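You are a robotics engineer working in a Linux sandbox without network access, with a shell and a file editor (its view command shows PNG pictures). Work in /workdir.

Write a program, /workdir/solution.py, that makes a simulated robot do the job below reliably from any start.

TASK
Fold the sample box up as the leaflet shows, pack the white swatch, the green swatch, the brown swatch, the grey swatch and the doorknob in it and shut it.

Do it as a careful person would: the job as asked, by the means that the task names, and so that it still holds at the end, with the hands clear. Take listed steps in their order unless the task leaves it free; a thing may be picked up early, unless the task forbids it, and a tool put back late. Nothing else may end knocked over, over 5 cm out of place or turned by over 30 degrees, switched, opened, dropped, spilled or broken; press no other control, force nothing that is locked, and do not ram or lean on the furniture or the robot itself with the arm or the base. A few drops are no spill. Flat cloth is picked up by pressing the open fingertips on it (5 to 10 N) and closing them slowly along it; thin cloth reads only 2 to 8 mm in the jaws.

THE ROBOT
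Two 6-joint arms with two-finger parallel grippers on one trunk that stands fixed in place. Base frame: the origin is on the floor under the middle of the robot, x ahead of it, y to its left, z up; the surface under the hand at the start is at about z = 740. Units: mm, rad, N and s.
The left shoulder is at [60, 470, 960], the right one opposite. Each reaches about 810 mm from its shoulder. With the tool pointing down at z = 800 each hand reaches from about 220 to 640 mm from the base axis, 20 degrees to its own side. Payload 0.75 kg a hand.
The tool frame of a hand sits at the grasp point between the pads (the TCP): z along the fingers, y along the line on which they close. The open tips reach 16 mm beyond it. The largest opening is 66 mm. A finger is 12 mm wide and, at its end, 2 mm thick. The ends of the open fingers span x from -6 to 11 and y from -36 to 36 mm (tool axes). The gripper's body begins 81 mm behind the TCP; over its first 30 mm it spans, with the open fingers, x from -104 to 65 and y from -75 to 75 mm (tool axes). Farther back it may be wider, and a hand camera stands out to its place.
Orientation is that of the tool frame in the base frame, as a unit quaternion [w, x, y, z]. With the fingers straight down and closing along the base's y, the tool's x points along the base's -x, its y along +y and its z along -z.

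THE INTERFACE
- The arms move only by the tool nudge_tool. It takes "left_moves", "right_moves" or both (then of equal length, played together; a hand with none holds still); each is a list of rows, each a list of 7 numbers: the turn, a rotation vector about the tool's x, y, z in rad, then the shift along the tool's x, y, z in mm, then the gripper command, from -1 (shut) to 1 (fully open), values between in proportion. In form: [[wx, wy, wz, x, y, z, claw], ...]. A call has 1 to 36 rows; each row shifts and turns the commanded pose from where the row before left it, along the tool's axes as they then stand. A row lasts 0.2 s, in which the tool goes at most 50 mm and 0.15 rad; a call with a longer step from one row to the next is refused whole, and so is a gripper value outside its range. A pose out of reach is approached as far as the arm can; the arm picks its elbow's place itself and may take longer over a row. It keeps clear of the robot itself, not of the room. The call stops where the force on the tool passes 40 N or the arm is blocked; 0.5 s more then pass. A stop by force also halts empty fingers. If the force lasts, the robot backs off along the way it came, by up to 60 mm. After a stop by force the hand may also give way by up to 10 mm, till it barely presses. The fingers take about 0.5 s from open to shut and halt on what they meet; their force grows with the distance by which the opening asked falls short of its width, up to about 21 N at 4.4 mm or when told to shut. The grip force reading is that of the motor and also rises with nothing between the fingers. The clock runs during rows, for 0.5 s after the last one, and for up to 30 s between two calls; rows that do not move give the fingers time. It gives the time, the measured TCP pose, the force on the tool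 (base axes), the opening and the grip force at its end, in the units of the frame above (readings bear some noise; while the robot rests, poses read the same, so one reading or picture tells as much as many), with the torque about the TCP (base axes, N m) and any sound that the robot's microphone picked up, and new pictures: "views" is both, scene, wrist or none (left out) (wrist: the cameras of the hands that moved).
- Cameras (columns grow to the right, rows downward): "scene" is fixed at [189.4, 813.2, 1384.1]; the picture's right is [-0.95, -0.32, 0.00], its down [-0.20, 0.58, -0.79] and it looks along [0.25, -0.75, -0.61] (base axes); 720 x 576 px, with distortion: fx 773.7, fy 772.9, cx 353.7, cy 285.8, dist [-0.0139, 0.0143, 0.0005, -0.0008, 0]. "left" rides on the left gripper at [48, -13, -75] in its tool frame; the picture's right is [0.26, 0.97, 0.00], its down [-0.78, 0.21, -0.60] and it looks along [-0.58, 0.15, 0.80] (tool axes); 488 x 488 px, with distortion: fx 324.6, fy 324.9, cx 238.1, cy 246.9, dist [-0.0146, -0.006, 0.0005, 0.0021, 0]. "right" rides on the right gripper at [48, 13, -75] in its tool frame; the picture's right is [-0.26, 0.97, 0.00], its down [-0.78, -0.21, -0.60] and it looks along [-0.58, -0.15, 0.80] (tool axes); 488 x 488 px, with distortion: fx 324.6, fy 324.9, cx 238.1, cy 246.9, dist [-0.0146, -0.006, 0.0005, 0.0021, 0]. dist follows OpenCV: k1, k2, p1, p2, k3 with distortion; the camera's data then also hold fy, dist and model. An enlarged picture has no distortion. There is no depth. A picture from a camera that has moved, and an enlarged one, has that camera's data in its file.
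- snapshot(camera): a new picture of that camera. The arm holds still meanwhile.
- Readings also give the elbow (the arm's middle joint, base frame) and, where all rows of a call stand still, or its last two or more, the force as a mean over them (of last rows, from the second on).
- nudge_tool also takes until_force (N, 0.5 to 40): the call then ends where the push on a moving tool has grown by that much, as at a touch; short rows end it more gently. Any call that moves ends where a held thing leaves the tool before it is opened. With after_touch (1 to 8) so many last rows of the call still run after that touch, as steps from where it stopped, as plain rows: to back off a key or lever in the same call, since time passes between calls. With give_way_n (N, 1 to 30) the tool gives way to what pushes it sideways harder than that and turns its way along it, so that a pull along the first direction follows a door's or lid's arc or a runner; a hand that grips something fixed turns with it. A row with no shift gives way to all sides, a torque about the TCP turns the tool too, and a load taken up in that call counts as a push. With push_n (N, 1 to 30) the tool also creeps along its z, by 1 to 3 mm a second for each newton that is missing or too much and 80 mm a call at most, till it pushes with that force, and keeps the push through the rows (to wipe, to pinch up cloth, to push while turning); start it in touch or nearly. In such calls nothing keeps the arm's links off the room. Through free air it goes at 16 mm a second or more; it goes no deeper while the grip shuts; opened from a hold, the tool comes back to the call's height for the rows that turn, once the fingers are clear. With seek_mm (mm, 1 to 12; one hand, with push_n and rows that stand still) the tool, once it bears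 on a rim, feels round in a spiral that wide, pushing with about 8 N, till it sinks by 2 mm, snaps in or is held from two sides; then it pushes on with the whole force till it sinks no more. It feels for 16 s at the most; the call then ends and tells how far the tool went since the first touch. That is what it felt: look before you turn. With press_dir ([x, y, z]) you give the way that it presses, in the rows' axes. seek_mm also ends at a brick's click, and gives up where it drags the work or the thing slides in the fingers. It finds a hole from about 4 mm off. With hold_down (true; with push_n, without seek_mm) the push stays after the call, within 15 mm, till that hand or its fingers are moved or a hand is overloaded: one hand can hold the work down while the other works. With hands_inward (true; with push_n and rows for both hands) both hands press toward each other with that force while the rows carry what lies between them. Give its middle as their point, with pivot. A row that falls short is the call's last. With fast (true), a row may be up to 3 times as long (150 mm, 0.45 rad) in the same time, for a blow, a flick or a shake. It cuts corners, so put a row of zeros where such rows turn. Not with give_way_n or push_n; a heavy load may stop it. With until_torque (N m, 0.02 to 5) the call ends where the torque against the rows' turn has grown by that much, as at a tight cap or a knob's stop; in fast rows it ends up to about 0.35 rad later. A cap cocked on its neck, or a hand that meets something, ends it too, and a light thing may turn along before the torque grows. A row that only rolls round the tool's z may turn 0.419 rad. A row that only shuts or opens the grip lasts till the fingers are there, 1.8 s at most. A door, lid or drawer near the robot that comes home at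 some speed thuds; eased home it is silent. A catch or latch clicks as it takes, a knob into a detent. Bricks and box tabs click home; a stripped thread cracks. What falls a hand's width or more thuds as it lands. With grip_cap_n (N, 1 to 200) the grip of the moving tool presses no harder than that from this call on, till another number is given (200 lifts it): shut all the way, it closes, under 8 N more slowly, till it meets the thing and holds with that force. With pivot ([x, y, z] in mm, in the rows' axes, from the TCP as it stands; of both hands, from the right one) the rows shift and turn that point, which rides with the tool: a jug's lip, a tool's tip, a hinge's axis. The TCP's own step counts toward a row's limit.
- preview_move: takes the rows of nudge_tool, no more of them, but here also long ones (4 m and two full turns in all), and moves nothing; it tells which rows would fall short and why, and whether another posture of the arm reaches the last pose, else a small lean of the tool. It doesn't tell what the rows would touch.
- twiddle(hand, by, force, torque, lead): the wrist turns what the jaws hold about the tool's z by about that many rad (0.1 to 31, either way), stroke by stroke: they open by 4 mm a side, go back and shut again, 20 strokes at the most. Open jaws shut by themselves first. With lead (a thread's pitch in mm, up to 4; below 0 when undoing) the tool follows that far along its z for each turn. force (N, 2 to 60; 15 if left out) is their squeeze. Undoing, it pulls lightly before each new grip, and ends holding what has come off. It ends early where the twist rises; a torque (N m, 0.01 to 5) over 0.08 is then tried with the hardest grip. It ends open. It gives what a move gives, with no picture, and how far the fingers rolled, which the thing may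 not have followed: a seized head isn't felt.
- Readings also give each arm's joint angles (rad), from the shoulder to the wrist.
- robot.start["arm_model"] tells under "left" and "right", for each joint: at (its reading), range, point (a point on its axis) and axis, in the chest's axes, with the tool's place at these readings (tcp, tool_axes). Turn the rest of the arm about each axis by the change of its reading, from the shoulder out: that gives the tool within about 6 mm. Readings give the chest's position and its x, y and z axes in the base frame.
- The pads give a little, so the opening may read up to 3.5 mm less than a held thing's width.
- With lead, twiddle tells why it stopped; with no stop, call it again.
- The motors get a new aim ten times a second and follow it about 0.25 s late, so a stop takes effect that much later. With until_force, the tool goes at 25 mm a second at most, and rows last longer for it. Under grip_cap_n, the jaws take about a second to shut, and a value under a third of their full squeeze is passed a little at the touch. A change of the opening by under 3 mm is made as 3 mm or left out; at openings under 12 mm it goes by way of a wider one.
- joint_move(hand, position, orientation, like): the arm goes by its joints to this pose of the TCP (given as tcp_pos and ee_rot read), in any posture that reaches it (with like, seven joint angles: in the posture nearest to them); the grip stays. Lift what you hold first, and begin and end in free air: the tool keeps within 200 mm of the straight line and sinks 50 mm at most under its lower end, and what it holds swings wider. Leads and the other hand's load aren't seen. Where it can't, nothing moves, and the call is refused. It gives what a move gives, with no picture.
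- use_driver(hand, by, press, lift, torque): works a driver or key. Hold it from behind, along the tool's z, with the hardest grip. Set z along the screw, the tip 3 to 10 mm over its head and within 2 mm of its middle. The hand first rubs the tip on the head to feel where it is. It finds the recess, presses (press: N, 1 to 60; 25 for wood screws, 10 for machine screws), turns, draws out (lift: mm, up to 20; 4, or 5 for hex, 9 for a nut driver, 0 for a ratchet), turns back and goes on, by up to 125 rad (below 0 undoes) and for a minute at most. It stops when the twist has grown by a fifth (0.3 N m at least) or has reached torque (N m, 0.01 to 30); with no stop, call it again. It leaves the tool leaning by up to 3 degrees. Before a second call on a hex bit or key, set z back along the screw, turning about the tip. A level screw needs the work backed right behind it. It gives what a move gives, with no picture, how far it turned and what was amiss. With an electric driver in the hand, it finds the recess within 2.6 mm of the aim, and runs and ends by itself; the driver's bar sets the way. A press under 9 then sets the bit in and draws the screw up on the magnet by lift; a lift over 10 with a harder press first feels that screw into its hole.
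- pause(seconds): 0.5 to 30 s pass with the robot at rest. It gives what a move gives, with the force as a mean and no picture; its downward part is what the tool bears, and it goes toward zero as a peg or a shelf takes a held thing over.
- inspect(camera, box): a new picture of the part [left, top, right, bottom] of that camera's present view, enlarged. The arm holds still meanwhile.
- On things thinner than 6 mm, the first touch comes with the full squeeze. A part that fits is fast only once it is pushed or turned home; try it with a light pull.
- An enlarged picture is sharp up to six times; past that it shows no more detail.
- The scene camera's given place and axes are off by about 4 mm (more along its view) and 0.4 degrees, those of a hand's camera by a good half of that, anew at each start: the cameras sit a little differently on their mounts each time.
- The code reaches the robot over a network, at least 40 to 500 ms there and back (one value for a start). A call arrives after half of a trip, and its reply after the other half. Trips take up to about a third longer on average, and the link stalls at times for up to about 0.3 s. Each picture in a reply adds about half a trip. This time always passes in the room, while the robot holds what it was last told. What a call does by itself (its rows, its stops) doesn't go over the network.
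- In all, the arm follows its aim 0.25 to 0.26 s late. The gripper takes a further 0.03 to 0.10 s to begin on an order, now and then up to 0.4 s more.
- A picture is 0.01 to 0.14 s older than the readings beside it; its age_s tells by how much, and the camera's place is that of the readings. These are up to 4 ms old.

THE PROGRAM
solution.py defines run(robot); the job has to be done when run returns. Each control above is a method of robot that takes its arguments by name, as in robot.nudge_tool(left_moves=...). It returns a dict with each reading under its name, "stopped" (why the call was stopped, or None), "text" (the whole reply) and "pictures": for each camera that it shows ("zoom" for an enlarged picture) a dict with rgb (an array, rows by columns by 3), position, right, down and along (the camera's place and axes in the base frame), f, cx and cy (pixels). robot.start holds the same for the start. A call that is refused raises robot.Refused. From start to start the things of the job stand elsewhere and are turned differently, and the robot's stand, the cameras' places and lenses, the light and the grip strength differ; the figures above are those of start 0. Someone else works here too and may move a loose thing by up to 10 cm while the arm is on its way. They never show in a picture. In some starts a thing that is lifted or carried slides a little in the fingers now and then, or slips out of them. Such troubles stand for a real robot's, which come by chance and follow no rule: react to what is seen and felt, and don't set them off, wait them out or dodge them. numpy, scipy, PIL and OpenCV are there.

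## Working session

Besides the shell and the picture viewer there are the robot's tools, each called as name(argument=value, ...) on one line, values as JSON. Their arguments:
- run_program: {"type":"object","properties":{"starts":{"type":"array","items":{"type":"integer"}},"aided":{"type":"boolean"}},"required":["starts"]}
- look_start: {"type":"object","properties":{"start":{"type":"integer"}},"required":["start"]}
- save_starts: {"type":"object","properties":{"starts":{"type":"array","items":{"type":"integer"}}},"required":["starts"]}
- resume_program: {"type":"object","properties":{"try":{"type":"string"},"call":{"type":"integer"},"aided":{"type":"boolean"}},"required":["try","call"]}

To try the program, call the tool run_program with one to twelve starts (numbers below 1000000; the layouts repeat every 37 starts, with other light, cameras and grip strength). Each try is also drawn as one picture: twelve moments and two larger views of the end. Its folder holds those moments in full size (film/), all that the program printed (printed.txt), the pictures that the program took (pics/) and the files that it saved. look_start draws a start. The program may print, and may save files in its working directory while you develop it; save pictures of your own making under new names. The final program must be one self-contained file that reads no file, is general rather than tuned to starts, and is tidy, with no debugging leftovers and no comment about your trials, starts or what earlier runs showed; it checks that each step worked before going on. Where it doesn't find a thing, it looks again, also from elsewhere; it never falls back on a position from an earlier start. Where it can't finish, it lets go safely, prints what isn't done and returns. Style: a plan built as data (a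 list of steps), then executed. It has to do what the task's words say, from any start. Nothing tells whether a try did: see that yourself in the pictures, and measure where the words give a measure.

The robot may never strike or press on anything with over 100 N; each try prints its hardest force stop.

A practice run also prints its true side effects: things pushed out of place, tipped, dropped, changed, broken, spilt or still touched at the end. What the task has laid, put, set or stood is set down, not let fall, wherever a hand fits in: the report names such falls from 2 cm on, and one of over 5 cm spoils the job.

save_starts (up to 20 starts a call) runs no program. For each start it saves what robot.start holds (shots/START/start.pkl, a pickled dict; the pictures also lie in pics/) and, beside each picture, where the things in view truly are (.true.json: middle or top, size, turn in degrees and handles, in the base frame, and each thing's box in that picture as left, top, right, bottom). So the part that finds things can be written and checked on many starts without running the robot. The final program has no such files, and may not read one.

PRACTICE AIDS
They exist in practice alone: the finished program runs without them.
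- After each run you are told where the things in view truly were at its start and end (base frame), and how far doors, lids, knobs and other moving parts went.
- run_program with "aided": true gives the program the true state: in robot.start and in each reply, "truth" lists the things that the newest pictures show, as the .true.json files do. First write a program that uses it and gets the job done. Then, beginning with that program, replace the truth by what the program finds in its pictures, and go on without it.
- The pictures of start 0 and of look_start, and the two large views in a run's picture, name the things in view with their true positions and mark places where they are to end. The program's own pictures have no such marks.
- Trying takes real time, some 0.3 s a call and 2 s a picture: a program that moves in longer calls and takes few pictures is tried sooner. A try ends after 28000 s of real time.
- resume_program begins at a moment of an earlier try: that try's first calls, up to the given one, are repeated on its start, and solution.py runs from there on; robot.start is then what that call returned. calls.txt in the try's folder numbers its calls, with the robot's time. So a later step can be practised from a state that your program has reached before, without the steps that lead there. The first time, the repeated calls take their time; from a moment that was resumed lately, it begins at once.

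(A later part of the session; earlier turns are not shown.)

```bash
cd /workdir && cat src/e_rig.py
```

```text
# ---------------------------------------------------------------------------- moving about

FINGER_BALLS = np.array([(0, 2, 11, 5), (0, 6, -3, 8), (-1, 11, -20, 13), (-3, 15, -42, 19), (-4, 14, -62, 20)])
HAND_BALLS = np.array([(0, -55, -87, 22), (0, -20, -87, 22), (0, 20, -87, 22), (0, 55, -87, 22),
                       (0, 0, -120, 36), (0, 0, -160, 36), (0, 0, -200, 42), (30, 0, -100, 15),
                       (-60, 0, -115, 28), (-95, 0, -117, 28)])
PLATFORM_EDGE, PLATFORM_TOP, EASEL_FOOT, EASEL_HALF_WIDTH = 180, 833, 615, 345
PLATFORM = np.array([(x, y, PLATFORM_TOP) for x, y in ((-200, -620), (184, -620), (184, 620), (-200, 620))])
SIGHT_LEAN = 17.5 * DEG
BOX_VIEWS = [('left', (0, 60), 0), ('right', (0, -120), 0), ('left', (0, 0), 60), ('right', (0, -60), -60),
             ('left', (-60, 120), -60), ('right', (-60, -200), 60)]
HOME = {hand: pose(aim(DOWN, [-1, 0, 0]), [290, 0.8 * SHOULDER[hand][1], 980]) for hand in HANDS}


def body(arm, tool, q, width):
    """Rows of (x, y, z, radius): balls that fill a hand and its arm."""
    finger = FINGER_BALLS + [0, width / 2, 0, 0]
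    hand = np.vstack([finger, finger * [1, -1, 1, 1], HAND_BALLS, [54, arm.mount[1, 3], -85, 16]])
    shoulder, elbow, wrist = chain(arm.hand, q)[1][1:4]
    parts = np.array([0.2, 0.4, 0.6, 0.8, 1])[:, None]
    return np.vstack([np.c_[place(tool, hand[:, :3]), hand[:, 3]],
                      np.c_[wrist + (elbow - wrist) * parts, [48, 48, 35, 35, 45]],
                      np.c_[elbow + (shoulder - elbow) * parts, [45] * 5]])


def gap(balls, others):
    if not len(others):
        return np.inf
    return (cdist(balls[:, :3], others[:, :3]) - balls[:, 3:] - others[:, 3]).min()


def room(balls, easel=EASEL_FOOT):
    """The least gap between some balls and the robot's platform, the table and the leaflet's easel."""
    x, y, z, radius = balls.T
    platform = np.hypot(np.maximum(x - PLATFORM_EDGE, 0), np.maximum(z - PLATFORM_TOP, 0)) - radius
    leaflet = np.maximum(easel + 0.3 * (z - TABLE) - x, np.abs(y) - EASEL_HALF_WIDTH) - radius
    return min(platform.min(), leaflet.min(), (z - TABLE - radius + 8)[radius > 20].min())


def standing_card(box, skip=()):
    points = box.points(skip)
    points = points[points[:, 2] > TABLE + 10]
    return np.c_[points, np.full(len(points), CARD / 2)]


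def as_way(item):
    return item if isinstance(item, Way) else Way(item)


Choice = namedtuple('Choice', 'cost hand option balls')


class Rig:
    """Moves the arms about the room and keeps the belief up to date."""

    def __init__(self, robot):
        self.robot, self.reply = robot, robot.start
        self.belief = Belief(robot.start)
        self.arms = self.belief.arms
        self.engaged, self.carrier, self.carried_from = set(), None, None
        self.guesses, self.clicks = [], 0

    @property
    def box(self):
        return self.belief.box()

    def take(self, reply):
        self.reply = reply
        self.clicks += sum(line.count('click') for line in reply['text'].splitlines() if line.startswith('heard'))
        for hand, arm in self.arms.items():
            arm.q = read_joints(reply, hand)

    def width(self, hand):
        return self.reply[f'{hand}_width']

    def body(self, hand):
        arm = self.arms[hand]
        return body(arm, arm.tool(), arm.q, self.width(hand))

    def wait(self, seconds):
        self.take(self.robot.pause(seconds=seconds))

    def send(self, hand, rows, **options):
        self.take(self.robot.nudge_tool(**{f'{hand}_moves': rows}, **options))

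    def move(self, hand, *ways, step=30, hold=1, free=False, grip=200):
        """Takes a hand through waypoints. `free` says that it touches nothing at the end."""
        arm, idle = self.arms[hand], self.arms[OTHER[hand]]
        plan = arm.schedule([as_way(way) for way in ways], step)
        plan, done, before = plan + plan[-1:] * hold, 0, arm.q
        arm.set_off()
        while done < len(plan):
            rows, owners, idle_at = [], [], idle.q
            while done < len(plan) and len(rows) <= 31:
                rows += arm.rows_to(*plan[done])
                owners += [done] * (len(rows) - len(owners))
                done += 1
            self.send(hand, rows, grip_cap_n=grip)
            reason = self.reply['stopped']
            if reason:
                row = re.search(r'row (\d+)', reason)
                done = owners[min(int(row.group(1)), len(owners)) - 1] if row else owners[-1]
                sag, friction = droop(hand, arm.q)
                play = np.abs(arm.play + friction)
                arm.stopped(np.clip(plan[max(done - 1, 0)][0], arm.q + sag - play, arm.q + sag + play))
                arm.target, arm.force = arm.q, np.zeros(3)
                idle.stopped(idle_at)
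                self.send(idle.hand, idle.rows_to(idle.target, idle.width, idle.force))
                if 'left the tool' not in reason:
                    raise Trouble(f'the {hand} hand met something hard')
                if self.carrier == hand:
                    raise Trouble(f'something slipped out of the {hand} hand')
        if norm(arm.goal()[:3, 3] - arm.tool()[:3, 3]) > 20:
            raise Trouble(f'the {hand} hand did not get where it was sent')
        arm.learn(before, free)

    def press(self, hand, force):
        """Leans on what the hand touches, from where it is."""
        self.arms[hand].target = self.arms[hand].q
        self.move(hand, Way(force=DOWN * force, rows=3))

    def land(self, hand, tool, force):
        self.move(hand, raised(tool, 14), free=True)
        self.move(hand, raised(tool, -1), step=4)
        self.press(hand, min(force, 10))
        if force > 10:
            self.press(hand, force)

    def leave(self, hand, height):
        """Takes the load off the hand where it is, and lifts it."""
        arm = self.arms[hand]
        arm.target, tool = arm.q, arm.tool()
        self.engaged.discard(hand)
        self.move(hand, Way(tool, rows=2), Way(raised(tool, 8), step=5), raised(tool, height))

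    def rate(self, hand, path, width, clear_of, card, easel):
        """What a path costs in joint range and room, and the balls that it sweeps; None if it won't do."""
        arm, ways = self.arms[hand], [as_way(way) for way in path]
        joints = [arm.joints(way.tool) for way in ways]
        if any(q is None for q in joints):
            return None
        joints = np.array(joints)
        margin = min((joints - JOINT_MIN).min(), (JOINT_MAX - joints).min(),
                     joints[:, 4].min() - 0.15, (joints[:, 2].min() - 0.35) / 2) / DEG
        if margin < 1 or np.abs(np.diff(joints, axis=0)).max(initial=0) > 2:
            return None
        balls = np.vstack([body(arm, way.tool, q, width if way.width is None else way.width)
                           for way, q in zip(ways, joints)])
        gaps = np.array([room(balls, easel), gap(balls, clear_of), gap(balls, card)])
        if (gaps < [-10, 5, -6]).any():
            return None
        return 0.6 * max(15 - margin, 0) + np.maximum([20, 40, 10] - gaps, 0) @ [1, 0.5, 2], balls

    def choose(self, hands, options, path, width=OPEN, clear_of=(), card=(), easel=EASEL_FOOT):
        """The hand and the option, of a dict of options and their costs, whose path is the easiest."""
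        clear_of = np.vstack([np.reshape(clear_of, (-1, 4)), *map(self.body, self.engaged - set(hands))])
        best = None
        for option, cost in sorted(options.items(), key=lambda entry: entry[1]):
            if best and cost >= best.cost:
                break
            ways = path(*option)
            for hand in hands:
                rating = self.rate(hand, ways, width, clear_of, card, easel)
                if rating and (not best or cost + rating[0] < best.cost):
                    best = Choice(cost + rating[0], hand, option, rating[1])
        if not best:
            raise Trouble('there is no way to reach the place')
        return best

    def route(self, hand, goal, rise):
        """Frames that lead to the goal by the joints, that far above its higher end."""
        arm, ends = self.arms[hand], []
        top = max(arm.goal()[2, 3], goal[2, 3]) + rise
        for end in (arm.goal(), goal):
            high = raised(end, top - end[2, 3])
            ends.append(high if rise and arm.joints(high) is not None else end)
        first, last = (arm.joints(end) for end in ends)
        if first is None or last is None:
            raise Trouble(f'the {hand} arm cannot reach that far')
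        frames, floor = [], min(end[2, 3] for end in ends)
        for part in np.linspace(0, 1, int(np.abs(last - first).max() / 0.2) + 3):
            frame = arm.tool(first + (last - first) * part)
            lifted = raised(frame, max(floor - frame[2, 3], 0))
            frames.append(frame if arm.joints(lifted) is None else lifted)
        return frames[1:] if not rise else frames + [goal]

    def travel(self, hand, goal, width=None):
        """Takes a hand to a frame through free air, and the other one out of its way."""
        arm, other, card = self.arms[hand], OTHER[hand], standing_card(self.box)
        span = max(arm.width, width or 0)

        def swept(frames):
            balls = [body(arm, frame, arm.joints(frame), span) for frame in frames]
            if self.carrier == hand:
                balls += [[*place(frame, [0, y, 8]), 16] for frame in frames for y in (-25, 0, 25)]
                balls += [[*place(frame, [x, 0, 8]), 16] for frame in frames for x in (-30, 30)]
            return np.vstack(balls)

        def gaps(frames):
            balls = swept(frames)
            return np.array([room(balls), gap(balls, card), gap(balls, self.body(other))])

        routes = [self.route(hand, goal, rise) for rise in (0, 30, 70, 130)]
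        self.make_room(hand, swept(routes[0]))
        wanted = np.minimum([15, 15, 30], gaps([arm.goal(), goal]) - 3)
        lack = [max((wanted - gaps(frames)).max(), 0) for frames in routes]
        if min(lack) > 15:
            raise Trouble(f'the {hand} arm has no free way')
        self.move(hand, *[Way(frame, width) for frame in routes[np.argmin(lack)]], step=40, free=True)

    def park(self, hand):
        if norm(self.arms[hand].goal()[:3, 3] - HOME[hand][:3, 3]) > 30:
            self.travel(hand, HOME[hand])

    def make_room(self, hand, balls):
        other = OTHER[hand]
        if other not in self.engaged and not np.array_equal(self.arms[other].goal(), HOME[other]):
            if gap(balls, self.body(other)) < 45:
                self.park(other)

    def shot(self, name, reply=None):
        """A picture of a camera, new unless a reply is given, with the robot itself blanked out."""
        reply = reply or self.robot.snapshot(camera=name)
        shot = Shot(name, reply['pictures'][name], self.arms[name].q if name in HANDS else None)
        to_camera, robot = inverse(self.belief.camera(shot)), np.zeros(shot.redness.shape, 'u1')
        for hand, arm in self.arms.items():
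            if hand == name:
                for side in (-1, 1):
                    corners = (FINGER + [0, self.width(hand) / 2, 0]) * [1, side, 1]
                    pixels = shot.pixels(place(to_camera @ arm.tool(), corners))
                    cv2.fillConvexPoly(robot, cv2.convexHull(pixels.astype('i4')), 1)
                continue
            for *centre, radius in self.body(hand):
                seen = place(to_camera, centre)
                if seen[2] > radius + 20:
                    size = int((radius + 6) * shot.focal[0] / seen[2])
                    cv2.circle(robot, shot.pixels(seen).astype(int).tolist(), size, 1, -1)
        slab = clip_near(place(to_camera, PLATFORM))
        if len(slab):
            cv2.fillConvexPoly(robot, shot.pixels(slab).astype('i4'), 1)
        margin = 11 if name == 'scene' or self.belief.gauged else 35
        shot.redness[cv2.dilate(robot, np.ones((margin, margin))) > 0] = np.nan
        return shot

    def view(self, hand, target, distance, roll=None, tilt=10):
        """Takes a picture in whose open part the target lies, from about that roll and tilt."""
        arm = self.arms[hand]
        heading = np.arctan2(*(target - SHOULDER[hand])[1::-1])

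        def path(lean, turn, length):
            line = rot_z(heading) @ rot_y(np.pi - lean * DEG)
            axes = line @ rot_z(turn * DEG) @ rot_y(SIGHT_LEAN)
            return [pose(axes, target - line[:, 2] * length - axes @ arm.mount[:3, 3])]

        roll = np.clip(arm.q[5] / DEG, -60, 60) if roll is None else roll
        options = {(tilt + lean, roll + turn, distance + more): abs(lean) / 8 + abs(turn) / 15 + abs(more) / 20
                   for lean in (-15, 0, 10, 20, 35) for turn in (-90, -45, 0, 45, 90) for more in (-40, 0, 60)}
        choice = self.choose([hand], options, path, card=standing_card(self.box))
        self.travel(hand, path(*choice.option)[0], OPEN)
        return self.shot(hand)

    def foresee(self, folds, spread=5, otherwise=None):
        """Notes the fold angles that a move should leave, and those that it leaves if it fails."""
        self.guesses = [otherwise or {name: self.box.folds[name] for name in folds}]
        for name, angle in folds.items():
            self.belief.expect(name, angle, spread)

    def look(self, hand):
        """Refines the box's place and folds from where the hand is; tells whether the picture fits."""
        self.belief.loosen(3, 1)
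        return self.belief.see(self.shot(hand), self.guesses)

    def find_box(self):
        """Looks for the box afresh, with the scene camera and from above."""
        belief, fitting = self.belief, 0
        for hand in HANDS:
            self.park(hand)
        belief.loosen(50, 12, 5)
        belief.see(self.shot('scene'), self.guesses, (130, 30))
        for hand, (u, v), roll in BOX_VIEWS:
            shot = self.view(hand, place(self.box.frame, [u, v, 30]), 320, roll)
            lost = belief.spread(belief.SPOT.start) > 20
            fitting += bool(belief.see(shot, self.guesses, (130, 30) if lost else (30, 8)))
            if fitting == 2:
                return
        raise Trouble('the box is not to be seen as it should be')

    def check(self, hand):
        """Looks at the box from where the hand is, and from farther off if that shows too little."""
        if self.look(hand):
            return
        for roll in (0, 60, -60):
            shot = self.view(hand, place(self.box.frame, [0, 0, 30]), 280, roll)
            self.belief.loosen(8, 2, 3)
            if self.belief.see(shot, self.guesses, (30, 8)):
                return
        raise Trouble('the box is not where it was')

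    def approach(self, hand, hover, width):
        """Takes a hand to hover(), a frame that depends on the box, and looks at the box from there."""
        before = self.box.spot
        self.travel(hand, hover(), width)
        if self.look(hand) is False:
            self.check(hand)
        if norm(self.box.spot[:2] - before[:2]) > 25:
            raise Trouble('the box has moved')
        if norm(hover()[:3, 3] - self.arms[hand].goal()[:3, 3]) > 6:
            self.travel(hand, hover(), width)

    def let_go(self):
        """Sets down what is carried, and takes both hands off whatever they touch."""
        if self.carrier and self.width(self.carrier) > 20:
            self.travel(self.carrier, raised(self.carried_from, 40))
            self.move(self.carrier, self.carried_from, step=8)
        self.carrier = None
        for hand in sorted(HANDS, key=lambda hand: self.arms[hand].width == 0):
            arm = self.arms[hand]
            if gap(self.body(hand), standing_card(self.box)) > 40 and arm.tool()[2, 3] > TABLE + 90:
                continue
            arm.target, tool = arm.q, arm.tool()
            width = self.width(hand)
            with suppress(Trouble):
                self.move(hand, Way(tool, min(width + 20, OPEN) if width > 1 else 0, rows=3))
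                self.move(hand, backed(tool, 60), step=15)
            with suppress(Trouble):
                self.move(hand, raised(arm.goal(), 60))
        self.engaged.clear()
```

```bash
cd /workdir && cat src/f_fold.py
```

```text
# ---------------------------------------------------------------------------- holding and sliding

FACINGS = (1, -1)


def tips(axes, point, across=0, along=0):
    """The tool's frame when its tips, this far across and along from their middle, are at a point."""
    return pose(axes, point - axes @ [TIP_CENTRE + along, across, TIP])


def astride(crease, stance, roll, point, outward=0):
    """The tool's frame with its jaws across a crease, rolled about it by an angle.

    The stance is (place along the crease, lean along it, facing). `point` is y + iz in the crease's
    frame: where the tips are, taken `outward` from their middle.
    """
    along, lean, facing = stance
    axes = rot_x(roll * DEG) @ rot_y(lean * DEG) @ np.diag([facing, -facing, -1])
    return crease @ tips(axes, [along, point.real, point.imag], -facing * outward, 5 * facing * np.sign(lean))


def stances(places, leans, lean_cost):
    return {(along, lean, facing): 0.3 * rank + lean_cost * abs(lean)
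            for rank, along in enumerate(places) for lean in leans for facing in FACINGS}


def seated(job, hand, crease, stance, depth):
    """With the inner tip on the card: the crease's frame as if that tip were at `depth`, and its true depth."""
    planned = astride(crease, stance, 0, -depth + 1j, -OPEN / 2)
    tip = place(inverse(planned) @ crease, [stance[0], -depth, 1])
    along, y, z = place(inverse(crease) @ job.arms[hand].tool(), tip)
    return crease @ pose(at=[along - stance[0], y + depth, z - 1]), -y


def pinch(job, hand, tool):
    """Goes to a frame astride a flap and shuts the jaws on it."""
    job.move(hand, tool, step=15, free=True)
    job.move(hand, Way(width=0, rows=3), hold=2)
    if not 0.8 < job.width(hand) < 9:
        raise Trouble('the fingers have missed the card')


def hold_down(job, hand, spots, clear_of, force):
    """Keeps the box in place with shut fingertips, at one of some spots of its flat parts."""
    def path(rank, tilt, swing, roll):
        point = place(job.box.frame, [*spots[rank], CARD])
        heading = np.arctan2(*(point - SHOULDER[hand])[1::-1])
        axes = rot_z(heading + swing * DEG) @ rot_y(np.pi - tilt * DEG) @ rot_z(roll * DEG)
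        tool = raised(tips(axes, point), np.abs(axes[2, :2]) @ [5, 2])
        return [raised(tool, 70), tool]

    options = {(rank, tilt, swing, roll): 0.3 * rank + 0.08 * tilt + 0.005 * abs(roll)
               for rank in range(len(spots)) for tilt in (10, 20, 30, 40) for swing in (-40, -20, 0, 20, 40)
               for roll in (0, 90, -90, 150, -150)}
    option = job.choose([hand], options, path, 0, clear_of, standing_card(job.box)).option
    job.approach(hand, lambda: path(*option)[0], 0)
    job.land(hand, path(*option)[1], force)
    job.engaged.add(hand)


def slide(job, goal):
    """Takes the box by a raised side wall and slides it to a spot."""
    def path(wall, *stance):
        box = job.box
        angle = box.folds[wall]
        grasp = inverse(box.frame) @ astride(box.crease(wall), stance, angle - 90, 24 * turned(angle))
        frames = [on_table(box.spot + (goal - box.spot) * part) @ grasp for part in np.linspace(0, 1, 5)]
        return [raised(frames[0], 60), *frames, raised(frames[-1], 60)]

    options = {(wall, *stance): cost for wall in SIDES if job.box.folds[wall] > 60
               for stance, cost in stances((0, 20, -20, 40, -40, 60, -60), range(-30, 31, 10), 0.15).items()}
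    _, hand, option, balls = job.choose(HANDS, options, path, 40)
    job.make_room(hand, balls)
    job.approach(hand, lambda: path(*option)[0], 43)
    _, grasp, *frames, above = path(*option)
    pinch(job, hand, grasp)
    job.belief.loosen(8, 3)
    job.move(hand, *[raised(frame, 1) for frame in frames], step=8)
    job.belief.mean[Belief.SPOT] = goal
    job.move(hand, Way(width=33, rows=3), above)
    job.check(hand)


def bring_box(job, station):
    """Sees to it that the box lies at a station (x, y, yaw in degrees)."""
    goal = np.array(station) * [1, 1, DEG]
    for _ in range(3):
        off = job.box.spot - goal
        if norm(off[:2]) < 10 and abs(off[2]) < 4 * DEG:
            return
        slide(job, goal)
    raise Trouble('the box does not follow the hand')


# ---------------------------------------------------------------------------- creasing flaps

SIDES = ('near side', 'far side')
Flap = namedtuple('Flap', 'length places last_stroke goal')
FLAPS = {
    'near side': Flap(51, (0, 20, -20, 40, -40), 137, 74),
    'far side': Flap(51, (0, -20, 20, -40, 40), 137, 74),
    'top': Flap(50.1, (-15, 0, 15), 122, 54),
    'near wing': Flap(42.5, (-235, -250, -220), 164, 92),
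    'far wing': Flap(42.5, (250, 235, 265), 164, 92),
    'tuck': Flap(42.7, (0, 15, -15), 122, 59),
}
TOP_WIDTH = 6.8
STEEPEST_ROLL = 45


def bend_of(box, name):
    """A flap's angle; the top of the front wall and the inner wall count as one flap."""
    return box.folds[name] + (box.folds['inner'] if name == 'top' else 0)


def creased(job, name):
    return bend_of(job.box, name) >= FLAPS[name].goal


def section(name, angle):
    """The root and the edge of a flap's outer face, as y + iz in its crease's frame."""
    root = TOP_WIDTH * turned(angle / 2) if name == 'top' else 0
    return root + turned(angle) * (np.array([0, FLAPS[name].length]) - 0.5j * CARD)


def opening(name, angle, depth, roll):
    """The opening at which the outer finger meets a flap, with the inner tip `depth` inside its crease."""
    root, edge = (section(name, angle) + depth - 0.5j * CARD) * turned(-roll)
    at_tip = np.interp(0, [root.imag, edge.imag], [root.real, edge.real]) if root.imag < 0 < edge.imag else -np.inf
    return max(edge.real - edge.imag * np.tan(5 * DEG), at_tip)


def first_roll(angle):
    return np.interp(angle, [1, 4, 12, 40], [-2.6, -2.2, 0, 3])


def stroke_depth(name, angle):
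    """How far inside the crease the inner tip can stand, with the outer one clear of the flap's edge."""
    margin = 4.5 if name == 'top' else 6.5 if angle < 20 else 4
    deepest = 11 if angle < 5 else FLAPS[name].length * (0.8 if FLAPS[name].last_stroke < 160 else 0.88)
    return min(OPEN - section(name, angle)[1].real - margin, deepest)


def stroke_rolls(name, depth, start, end):
    """(angle, roll) pairs at which the outer finger carries the flap's edge along without sliding."""
    def edge(angle):
        return section(name, angle)[1] + depth - 0.5j * CARD

    first = first_roll(start)
    height = max((edge(start) * turned(-first)).imag, 0)
    for angle in np.linspace(start, end, max(2, int((end - start) / 6) + 1)):
        roll = (np.angle(edge(angle)) - np.arcsin(min(1, height / abs(edge(angle))))) / DEG
        least = np.interp(angle - start, [0, 35], [first, STEEPEST_ROLL]) if start > 45 else first
        yield angle, np.clip(roll, least, STEEPEST_ROLL)


def stroke(job, hand, name, stance):
    """Bends a flap further: the inner fingertip pins the card while the hand rolls round it."""
    start, crease = bend_of(job.box, name), job.box.crease(name)
    if start < 26:
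        end, grip, squeeze, dwell = (25 if start < 5 and name != 'top' else start + 49), 7, 8, 3
    elif start < 50:
        end, grip, squeeze, dwell = 120, 12, 4, 1
    else:
        end, grip, squeeze, dwell = FLAPS[name].last_stroke, 200, 0, 5
    depth = stroke_depth(name, start)

    def at(roll, width):
        return astride(crease, stance, roll, -depth + 1j, -width / 2)

    job.move(hand, raised(at(first_roll(start), OPEN), section(name, start)[1].imag + 14))
    job.land(hand, at(first_roll(start), OPEN), 22)
    crease, true_depth = seated(job, hand, crease, stance, depth)
    away = max(unit((crease[:3, 3] - SHOULDER[hand]) * [1, 1, 0]) @ crease[:3, 1], 0)
    ways = []
    for angle, roll in stroke_rolls(name, true_depth, start, end):
        width = opening(name, angle, true_depth, roll)
        if start < 50:
            force = DOWN * (24 + 5 * away - 4 * (end > 100)) - crease[:3, 1] * (3 + 5 * away)
        else:
            force = DOWN * np.interp(angle, [90, 150], [17, 22])
        ways.append(Way(at(roll, width), width - squeeze, force))
    springs_to = max(0.59 * end - (13 if name == 'top' else 0.5 if dwell > 3 else 5.5), start)
    job.foresee({name: springs_to - (bend_of(job.box, name) - job.box.folds[name])}, 3 + 0.12 * (springs_to - start))
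    job.move(hand, replace(ways[0], force=DOWN * 20, rows=2), step=3, hold=3, grip=grip)
    job.move(hand, *ways[1:], step=7, hold=2, grip=grip)
    job.wait(dwell)
    width = min(job.width(hand) + 25, OPEN)
    tip = inverse(crease) @ job.arms[hand].tool() @ inverse(ways[-1].tool) @ crease
    crease = crease @ pose(at=[0, place(tip, [stance[0], -depth, 1])[1] + depth, 0])
    job.move(hand, Way(at(roll, width), width, DOWN * 10), Way(at(3, OPEN), OPEN, DOWN * 10), step=8)
    job.leave(hand, section(name, springs_to)[1].imag + 14)
    if springs_to > 55:
        job.move(hand, moved(job.arms[hand].goal(), crease[:3, :3] @ [0, -35, 10]))
    job.belief.loosen(2, 1)
    job.check(hand)


def crease_path(job, name, stance):
    """Where the hand waits above a flap, and the extremes of its strokes."""
    crease, angle, deepest = job.box.crease(name), bend_of(job.box, name), stroke_depth(name, FLAPS[name].goal - 15)
    frames = [astride(crease, stance, roll, 1.5j - depth, -width / 2) for roll, depth, width in
              ((-2.6, stroke_depth(name, angle), 66), (20, 9, 66), (45, 9, 50), (45, deepest, 45), (45, deepest, 10))]
    return [raised(frames[0], section(name, angle)[1].imag + 50), *frames]


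def choose_crease(job, name):
    options = stances(FLAPS[name].places, (0, 6, -6, 12, -12), 0.5)
    return job.choose(HANDS, options, lambda *stance: crease_path(job, name, stance))


def crease_flap(job, name):
    """Creases a flap stroke by stroke, until it stays at its angle."""
    _, hand, stance, balls = choose_crease(job, name)
    job.make_room(hand, balls)
    job.approach(hand, lambda: crease_path(job, name, stance)[0], OPEN)
    for _ in range(8):
        if creased(job, name):
            return
        hover = crease_path(job, name, stance)[0]
        if norm(hover[:2, 3] - job.arms[hand].goal()[:2, 3]) > 85 or job.arms[hand].goal()[2, 3] > TABLE + 130:
            job.travel(hand, hover, OPEN)
        stroke(job, hand, name, stance)
    raise Trouble(f'the {name} does not stay up')


def first_side(job):
    """Raises the side wall that is easier to reach where the blank lies, to have a handle on it."""
    costs = {}
    for name in SIDES:
        with suppress(Trouble):
            costs[name] = choose_crease(job, name).cost - 0.5 * job.box.folds[name]
    if not costs:
        raise Trouble('neither side wall can be reached')
    crease_flap(job, min(costs, key=costs.get))


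def turn_ear(job, name, hand, end, spots):
    """Pinches an ear and swings it in past square, while the other hand holds the blank."""
    side, height = PANELS[name].parent, 15 if end < 140 else 31

    def frames(facing, lean, angles):
        for angle in angles:
            flap = job.box.folded({side: 89, name: angle}).flap(name)
            point = place(flap, [np.sign(flap[2, 0]) * (PANELS[side].crease + height), 42, 0])
            z = DOWN + unit((point - SHOULDER[hand]) * [1, 1, 0]) * np.tan(lean * DEG)
            yield tips(aim(z - flap[:3, 2] * (z @ flap[:3, 2]), flap[:3, 1] * facing), point)

    def path(facing, lean):
        swing = list(frames(facing, lean, np.linspace(job.box.folds[name], end, 12)))
        return [raised(swing[0], 75 - height), *swing]

    options = {(facing, lean): 0.1 * lean for facing in FACINGS for lean in (0, 12, 24)}
    _, _, option, balls = job.choose([hand], options, path, 30)
    hold_down(job, OTHER[hand], spots, balls, 16)
    job.approach(hand, lambda: path(*option)[0], 43)
    _, grasp, *swing = path(*option)
    pinch(job, hand, grasp)
    rest = 0.58 * end
    job.foresee({name: rest})
    job.move(hand, *swing, step=10)
    job.wait(5)
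    back = list(frames(*option, np.linspace(end, rest + 3, 5)))
    job.move(hand, *back[1:], Way(width=23, rows=3), Way(raised(back[-1], 85 - height), step=25), step=12)
    job.check(hand)
    job.leave(OTHER[hand], 80)
    if job.box.folds[name] < rest - 20:
        raise Trouble(f'the {name} has not stayed in')


# ---------------------------------------------------------------------------- the double front wall

WALL_HEIGHT = 51.2
LOCKED = {'front': 89.5, 'top': 90, 'inner': 90, 'near side': 89.5, 'far side': 89.5,
          'near front ear': 90, 'far front ear': 90}
SPRUNG = {'front': 48, 'top': 60, 'inner': 30, 'near side': 82, 'far side': 79,
          'near front ear': 82, 'far front ear': 78}


class Brace:
    """A hand that stands astride a side wall and holds it upright, so that its ear lies low."""
    DEPTH = 35

    def __init__(self, job, hand, name, places, clear_of):
        def path(roll, *stance):
            frames = [astride(job.box.crease(name), stance, roll, 1.5j - self.DEPTH, -width / 2)
                      for width in (OPEN, opening(name, 90, self.DEPTH, roll))]
            return [raised(frames[0], 70), *frames]

        options = {(roll, *stance): cost + 0.1 * roll for roll in (6, 15, 25)
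                   for stance, cost in stances(places, range(-30, 31, 10), 0.1).items()}
        option = job.choose([hand], options, path, 60, clear_of, standing_card(job.box, (name,))).option
        job.approach(hand, lambda: path(*option)[0], OPEN)
        job.land(hand, path(*option)[1], 20)
        job.engaged.add(hand)
        self.job, self.hand, self.name, self.roll, self.stance = job, hand, name, option[0], option[1:]
        self.crease, self.depth = seated(job, hand, job.box.crease(name), self.stance, self.DEPTH)

    def way(self, width, force):
        return Way(astride(self.crease, self.stance, self.roll, 1j - self.DEPTH, -width / 2), width, DOWN * force)

    def hold(self, angle):
        way = self.way(opening(self.name, angle, self.depth, self.roll), 20)
        self.job.move(self.hand, replace(way, width=way.width + 1.5), step=3)
        self.job.belief.expect(self.name, angle - 3, 3)

    def release(self):
        self.job.move(self.hand, self.way(OPEN, 12), step=5)
        self.job.leave(self.hand, 80)


def at_front(job, facing, outer_tip, roll, width, force=0j):
    """A waypoint astride the front wall; the tip and the force are y + iz in its crease's frame."""
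    crease = job.box.crease('front')
    return Way(astride(crease, (0, 0, facing), roll, outer_tip, width / 2), width,
               crease[:3, :3] @ [0, force.real, force.imag])


def over_front(job, facing, angle, reach, height, force):
    """The outer tip holds the front wall upright; the inner one has the inner wall rolled to an angle."""
    top = WALL_HEIGHT + TOP_WIDTH * turned(min(88, angle - 8))
    outer_tip = CARD / 2 + 1j * height
    span = outer_tip - 1j * (top + turned(angle) * (reach - 0.5j * CARD))
    return at_front(job, facing, outer_tip, min(np.angle(span) / DEG, 0), abs(span), force)


def fork_path(job, facing):
    """The outer finger slips under the front wall and stands it up; the inner one lays its top level."""
    entry = turned(job.box.folds['front']) * (40 - 17j)
    entry = entry.real + 1j * max(entry.imag, 6)
    return ([at_front(job, facing, entry + offset, -52, OPEN) for offset in (35 + 65j, 35 + 15j, 0)]
            + [at_front(job, facing, turned(angle) * (38 - 0.5j * CARD), roll, OPEN, force)
               for angle, roll, force in ((62, -55, -3 + 1j), (80, -58, -6 + 0j), (90.7, -58, -8 + 0j))]
            + [over_front(job, facing, 60, 28, 38, -8 + 0j), over_front(job, facing, 68, 30, 36, -7 - 12j)])


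def roll_path(job, facing):
    """The jaws close and stand up, and so roll the inner wall down over the ears."""
    keys = ((95, 32, 34, -1 - 6j), (115, 33, 30, -1 - 8j), (130, 34, 26, -1 - 9j), (145, 35, 22, -9j))
    return [over_front(job, facing, *key) for key in keys] + [at_front(job, facing, 1.5 + 16j, 0, 28, -3j)]


def lift_path(job, facing):
    """The front wall is drawn up by the inner wall."""
    box, frames = job.box, []
    for part in np.linspace(0, 1, 8):
        front, top = box.folds['front'], box.folds['top']
        flap = box.folded({'front': front + (72 - front) * part, 'top': top - 5 * part}).flap('inner')
        frames.append(tips(aim(-flap[:3, 1], flap[:3, 0] * facing), place(flap, [-30, 26, 0])))
    return [backed(frames[0], 45), *frames]


def lift_front(job, hand, facing):
    job.approach(hand, lambda: lift_path(job, facing)[0], 43)
    _, *frames = lift_path(job, facing)
    pinch(job, hand, frames[0])
    job.foresee({'front': 35, 'top': job.box.folds['top'] - 3}, 4)
    job.move(hand, *frames[1:], step=10)
    job.wait(5)
    away = backed(frames[-4], 45)
    job.move(hand, *frames[-2:-5:-1], Way(width=43, rows=3), Way(away, step=25), raised(away, 30), step=12)
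    job.check(hand)
    if job.box.folds['front'] < 22:
        raise Trouble('the front wall has not come up')


def squeeze_tabs(job, hand, facing):
    """Draws the inner wall's foot along the floor, easing its load, until the tabs are over their slots."""
    job.move(hand, at_front(job, facing, 1.5 + 5j, 0, 29, -2 - 6j), step=4, hold=3)
    tip = place(inverse(job.box.crease('front')) @ job.arms[hand].tool(), [0, 0, TIP])
    outer_tip = 1.5 + 1j * tip[2]
    for width, force in ((22, 0j), (20, 10j), (16, 10 + 12j), (12, 20 + 12j), (10, 22 + 16j),
                         (10, 25 + 18j), (10, 27 + 12j), (10, 27 + 20j)):
        job.move(hand, replace(at_front(job, facing, outer_tip, 0, width, force), width=0), step=4, hold=3)
        job.wait(3)
        if job.width(hand) < 12:
            job.move(hand, replace(at_front(job, facing, outer_tip - 2j, 0, 10, -14j), width=0), step=4, hold=3)
            return
    raise Trouble('the tabs have not reached their slots')


def roll_front(job, hand):
    """Raises the front wall and rolls the inner wall over both ears until its tabs click home."""
    helper, options, flat = OTHER[hand], {(facing,): 0 for facing in FACINGS}, job.box.folds['front'] < 22
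    lift = job.choose([hand], options, lambda facing: lift_path(job, facing), 30) if flat else None
    fork = job.choose([hand], options, lambda facing: fork_path(job, facing)[2:] + roll_path(job, facing))
    facing = fork.option[0]
    brace = Brace(job, helper, 'far side', (20, 35, 0), np.vstack([fork.balls, lift.balls]) if flat else fork.balls)
    brace.hold(89)
    if flat:
        lift_front(job, hand, *lift.option)
    job.approach(hand, lambda: fork_path(job, facing)[0].tool, OPEN)
    _, lower, *ways = fork_path(job, facing)
    job.engaged.add(hand)
    job.foresee({'front': 86, 'top': 73, 'inner': 3, 'near front ear': 100, 'far front ear': 90}, 4, SPRUNG)
    job.move(hand, replace(lower, step=15), *ways, step=7)
    brace.hold(92)
    brace.release()
    job.belief.loosen(7, 2, 3)
    brace = Brace(job, helper, 'near side', (-20, -35, 0), fork.balls)
    brace.hold(92)
    job.move(hand, *roll_path(job, facing), step=7)
    job.foresee({**LOCKED, 'top': 97, 'inner': 50}, 2, SPRUNG)
    brace.release()
    hold_down(job, helper, [(0, 20), (0, 0), (-20, 20), (0, -20)], (), 32)
    squeeze_tabs(job, hand, facing)
    job.foresee(LOCKED, 1, SPRUNG)
    job.move(hand, Way(width=40, rows=3))
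    job.leave(hand, 80)
    job.belief.loosen(4, 2)
    job.check(hand)
    if job.box.folds['front'] < 80:
        raise Trouble('the front wall has sprung open')

    def on_top():
        return at_front(job, facing, -3.4 + 54j, 0, 0).tool

    job.move(hand, Way(raised(on_top(), 25), 0, rows=3))
    job.land(hand, on_top(), 25)
    job.wait(3)
    job.leave(hand, 70)
    job.leave(helper, 80)
    job.check(hand)
    if job.box.folds['front'] < 80:
        raise Trouble('the front wall has sprung open')
```

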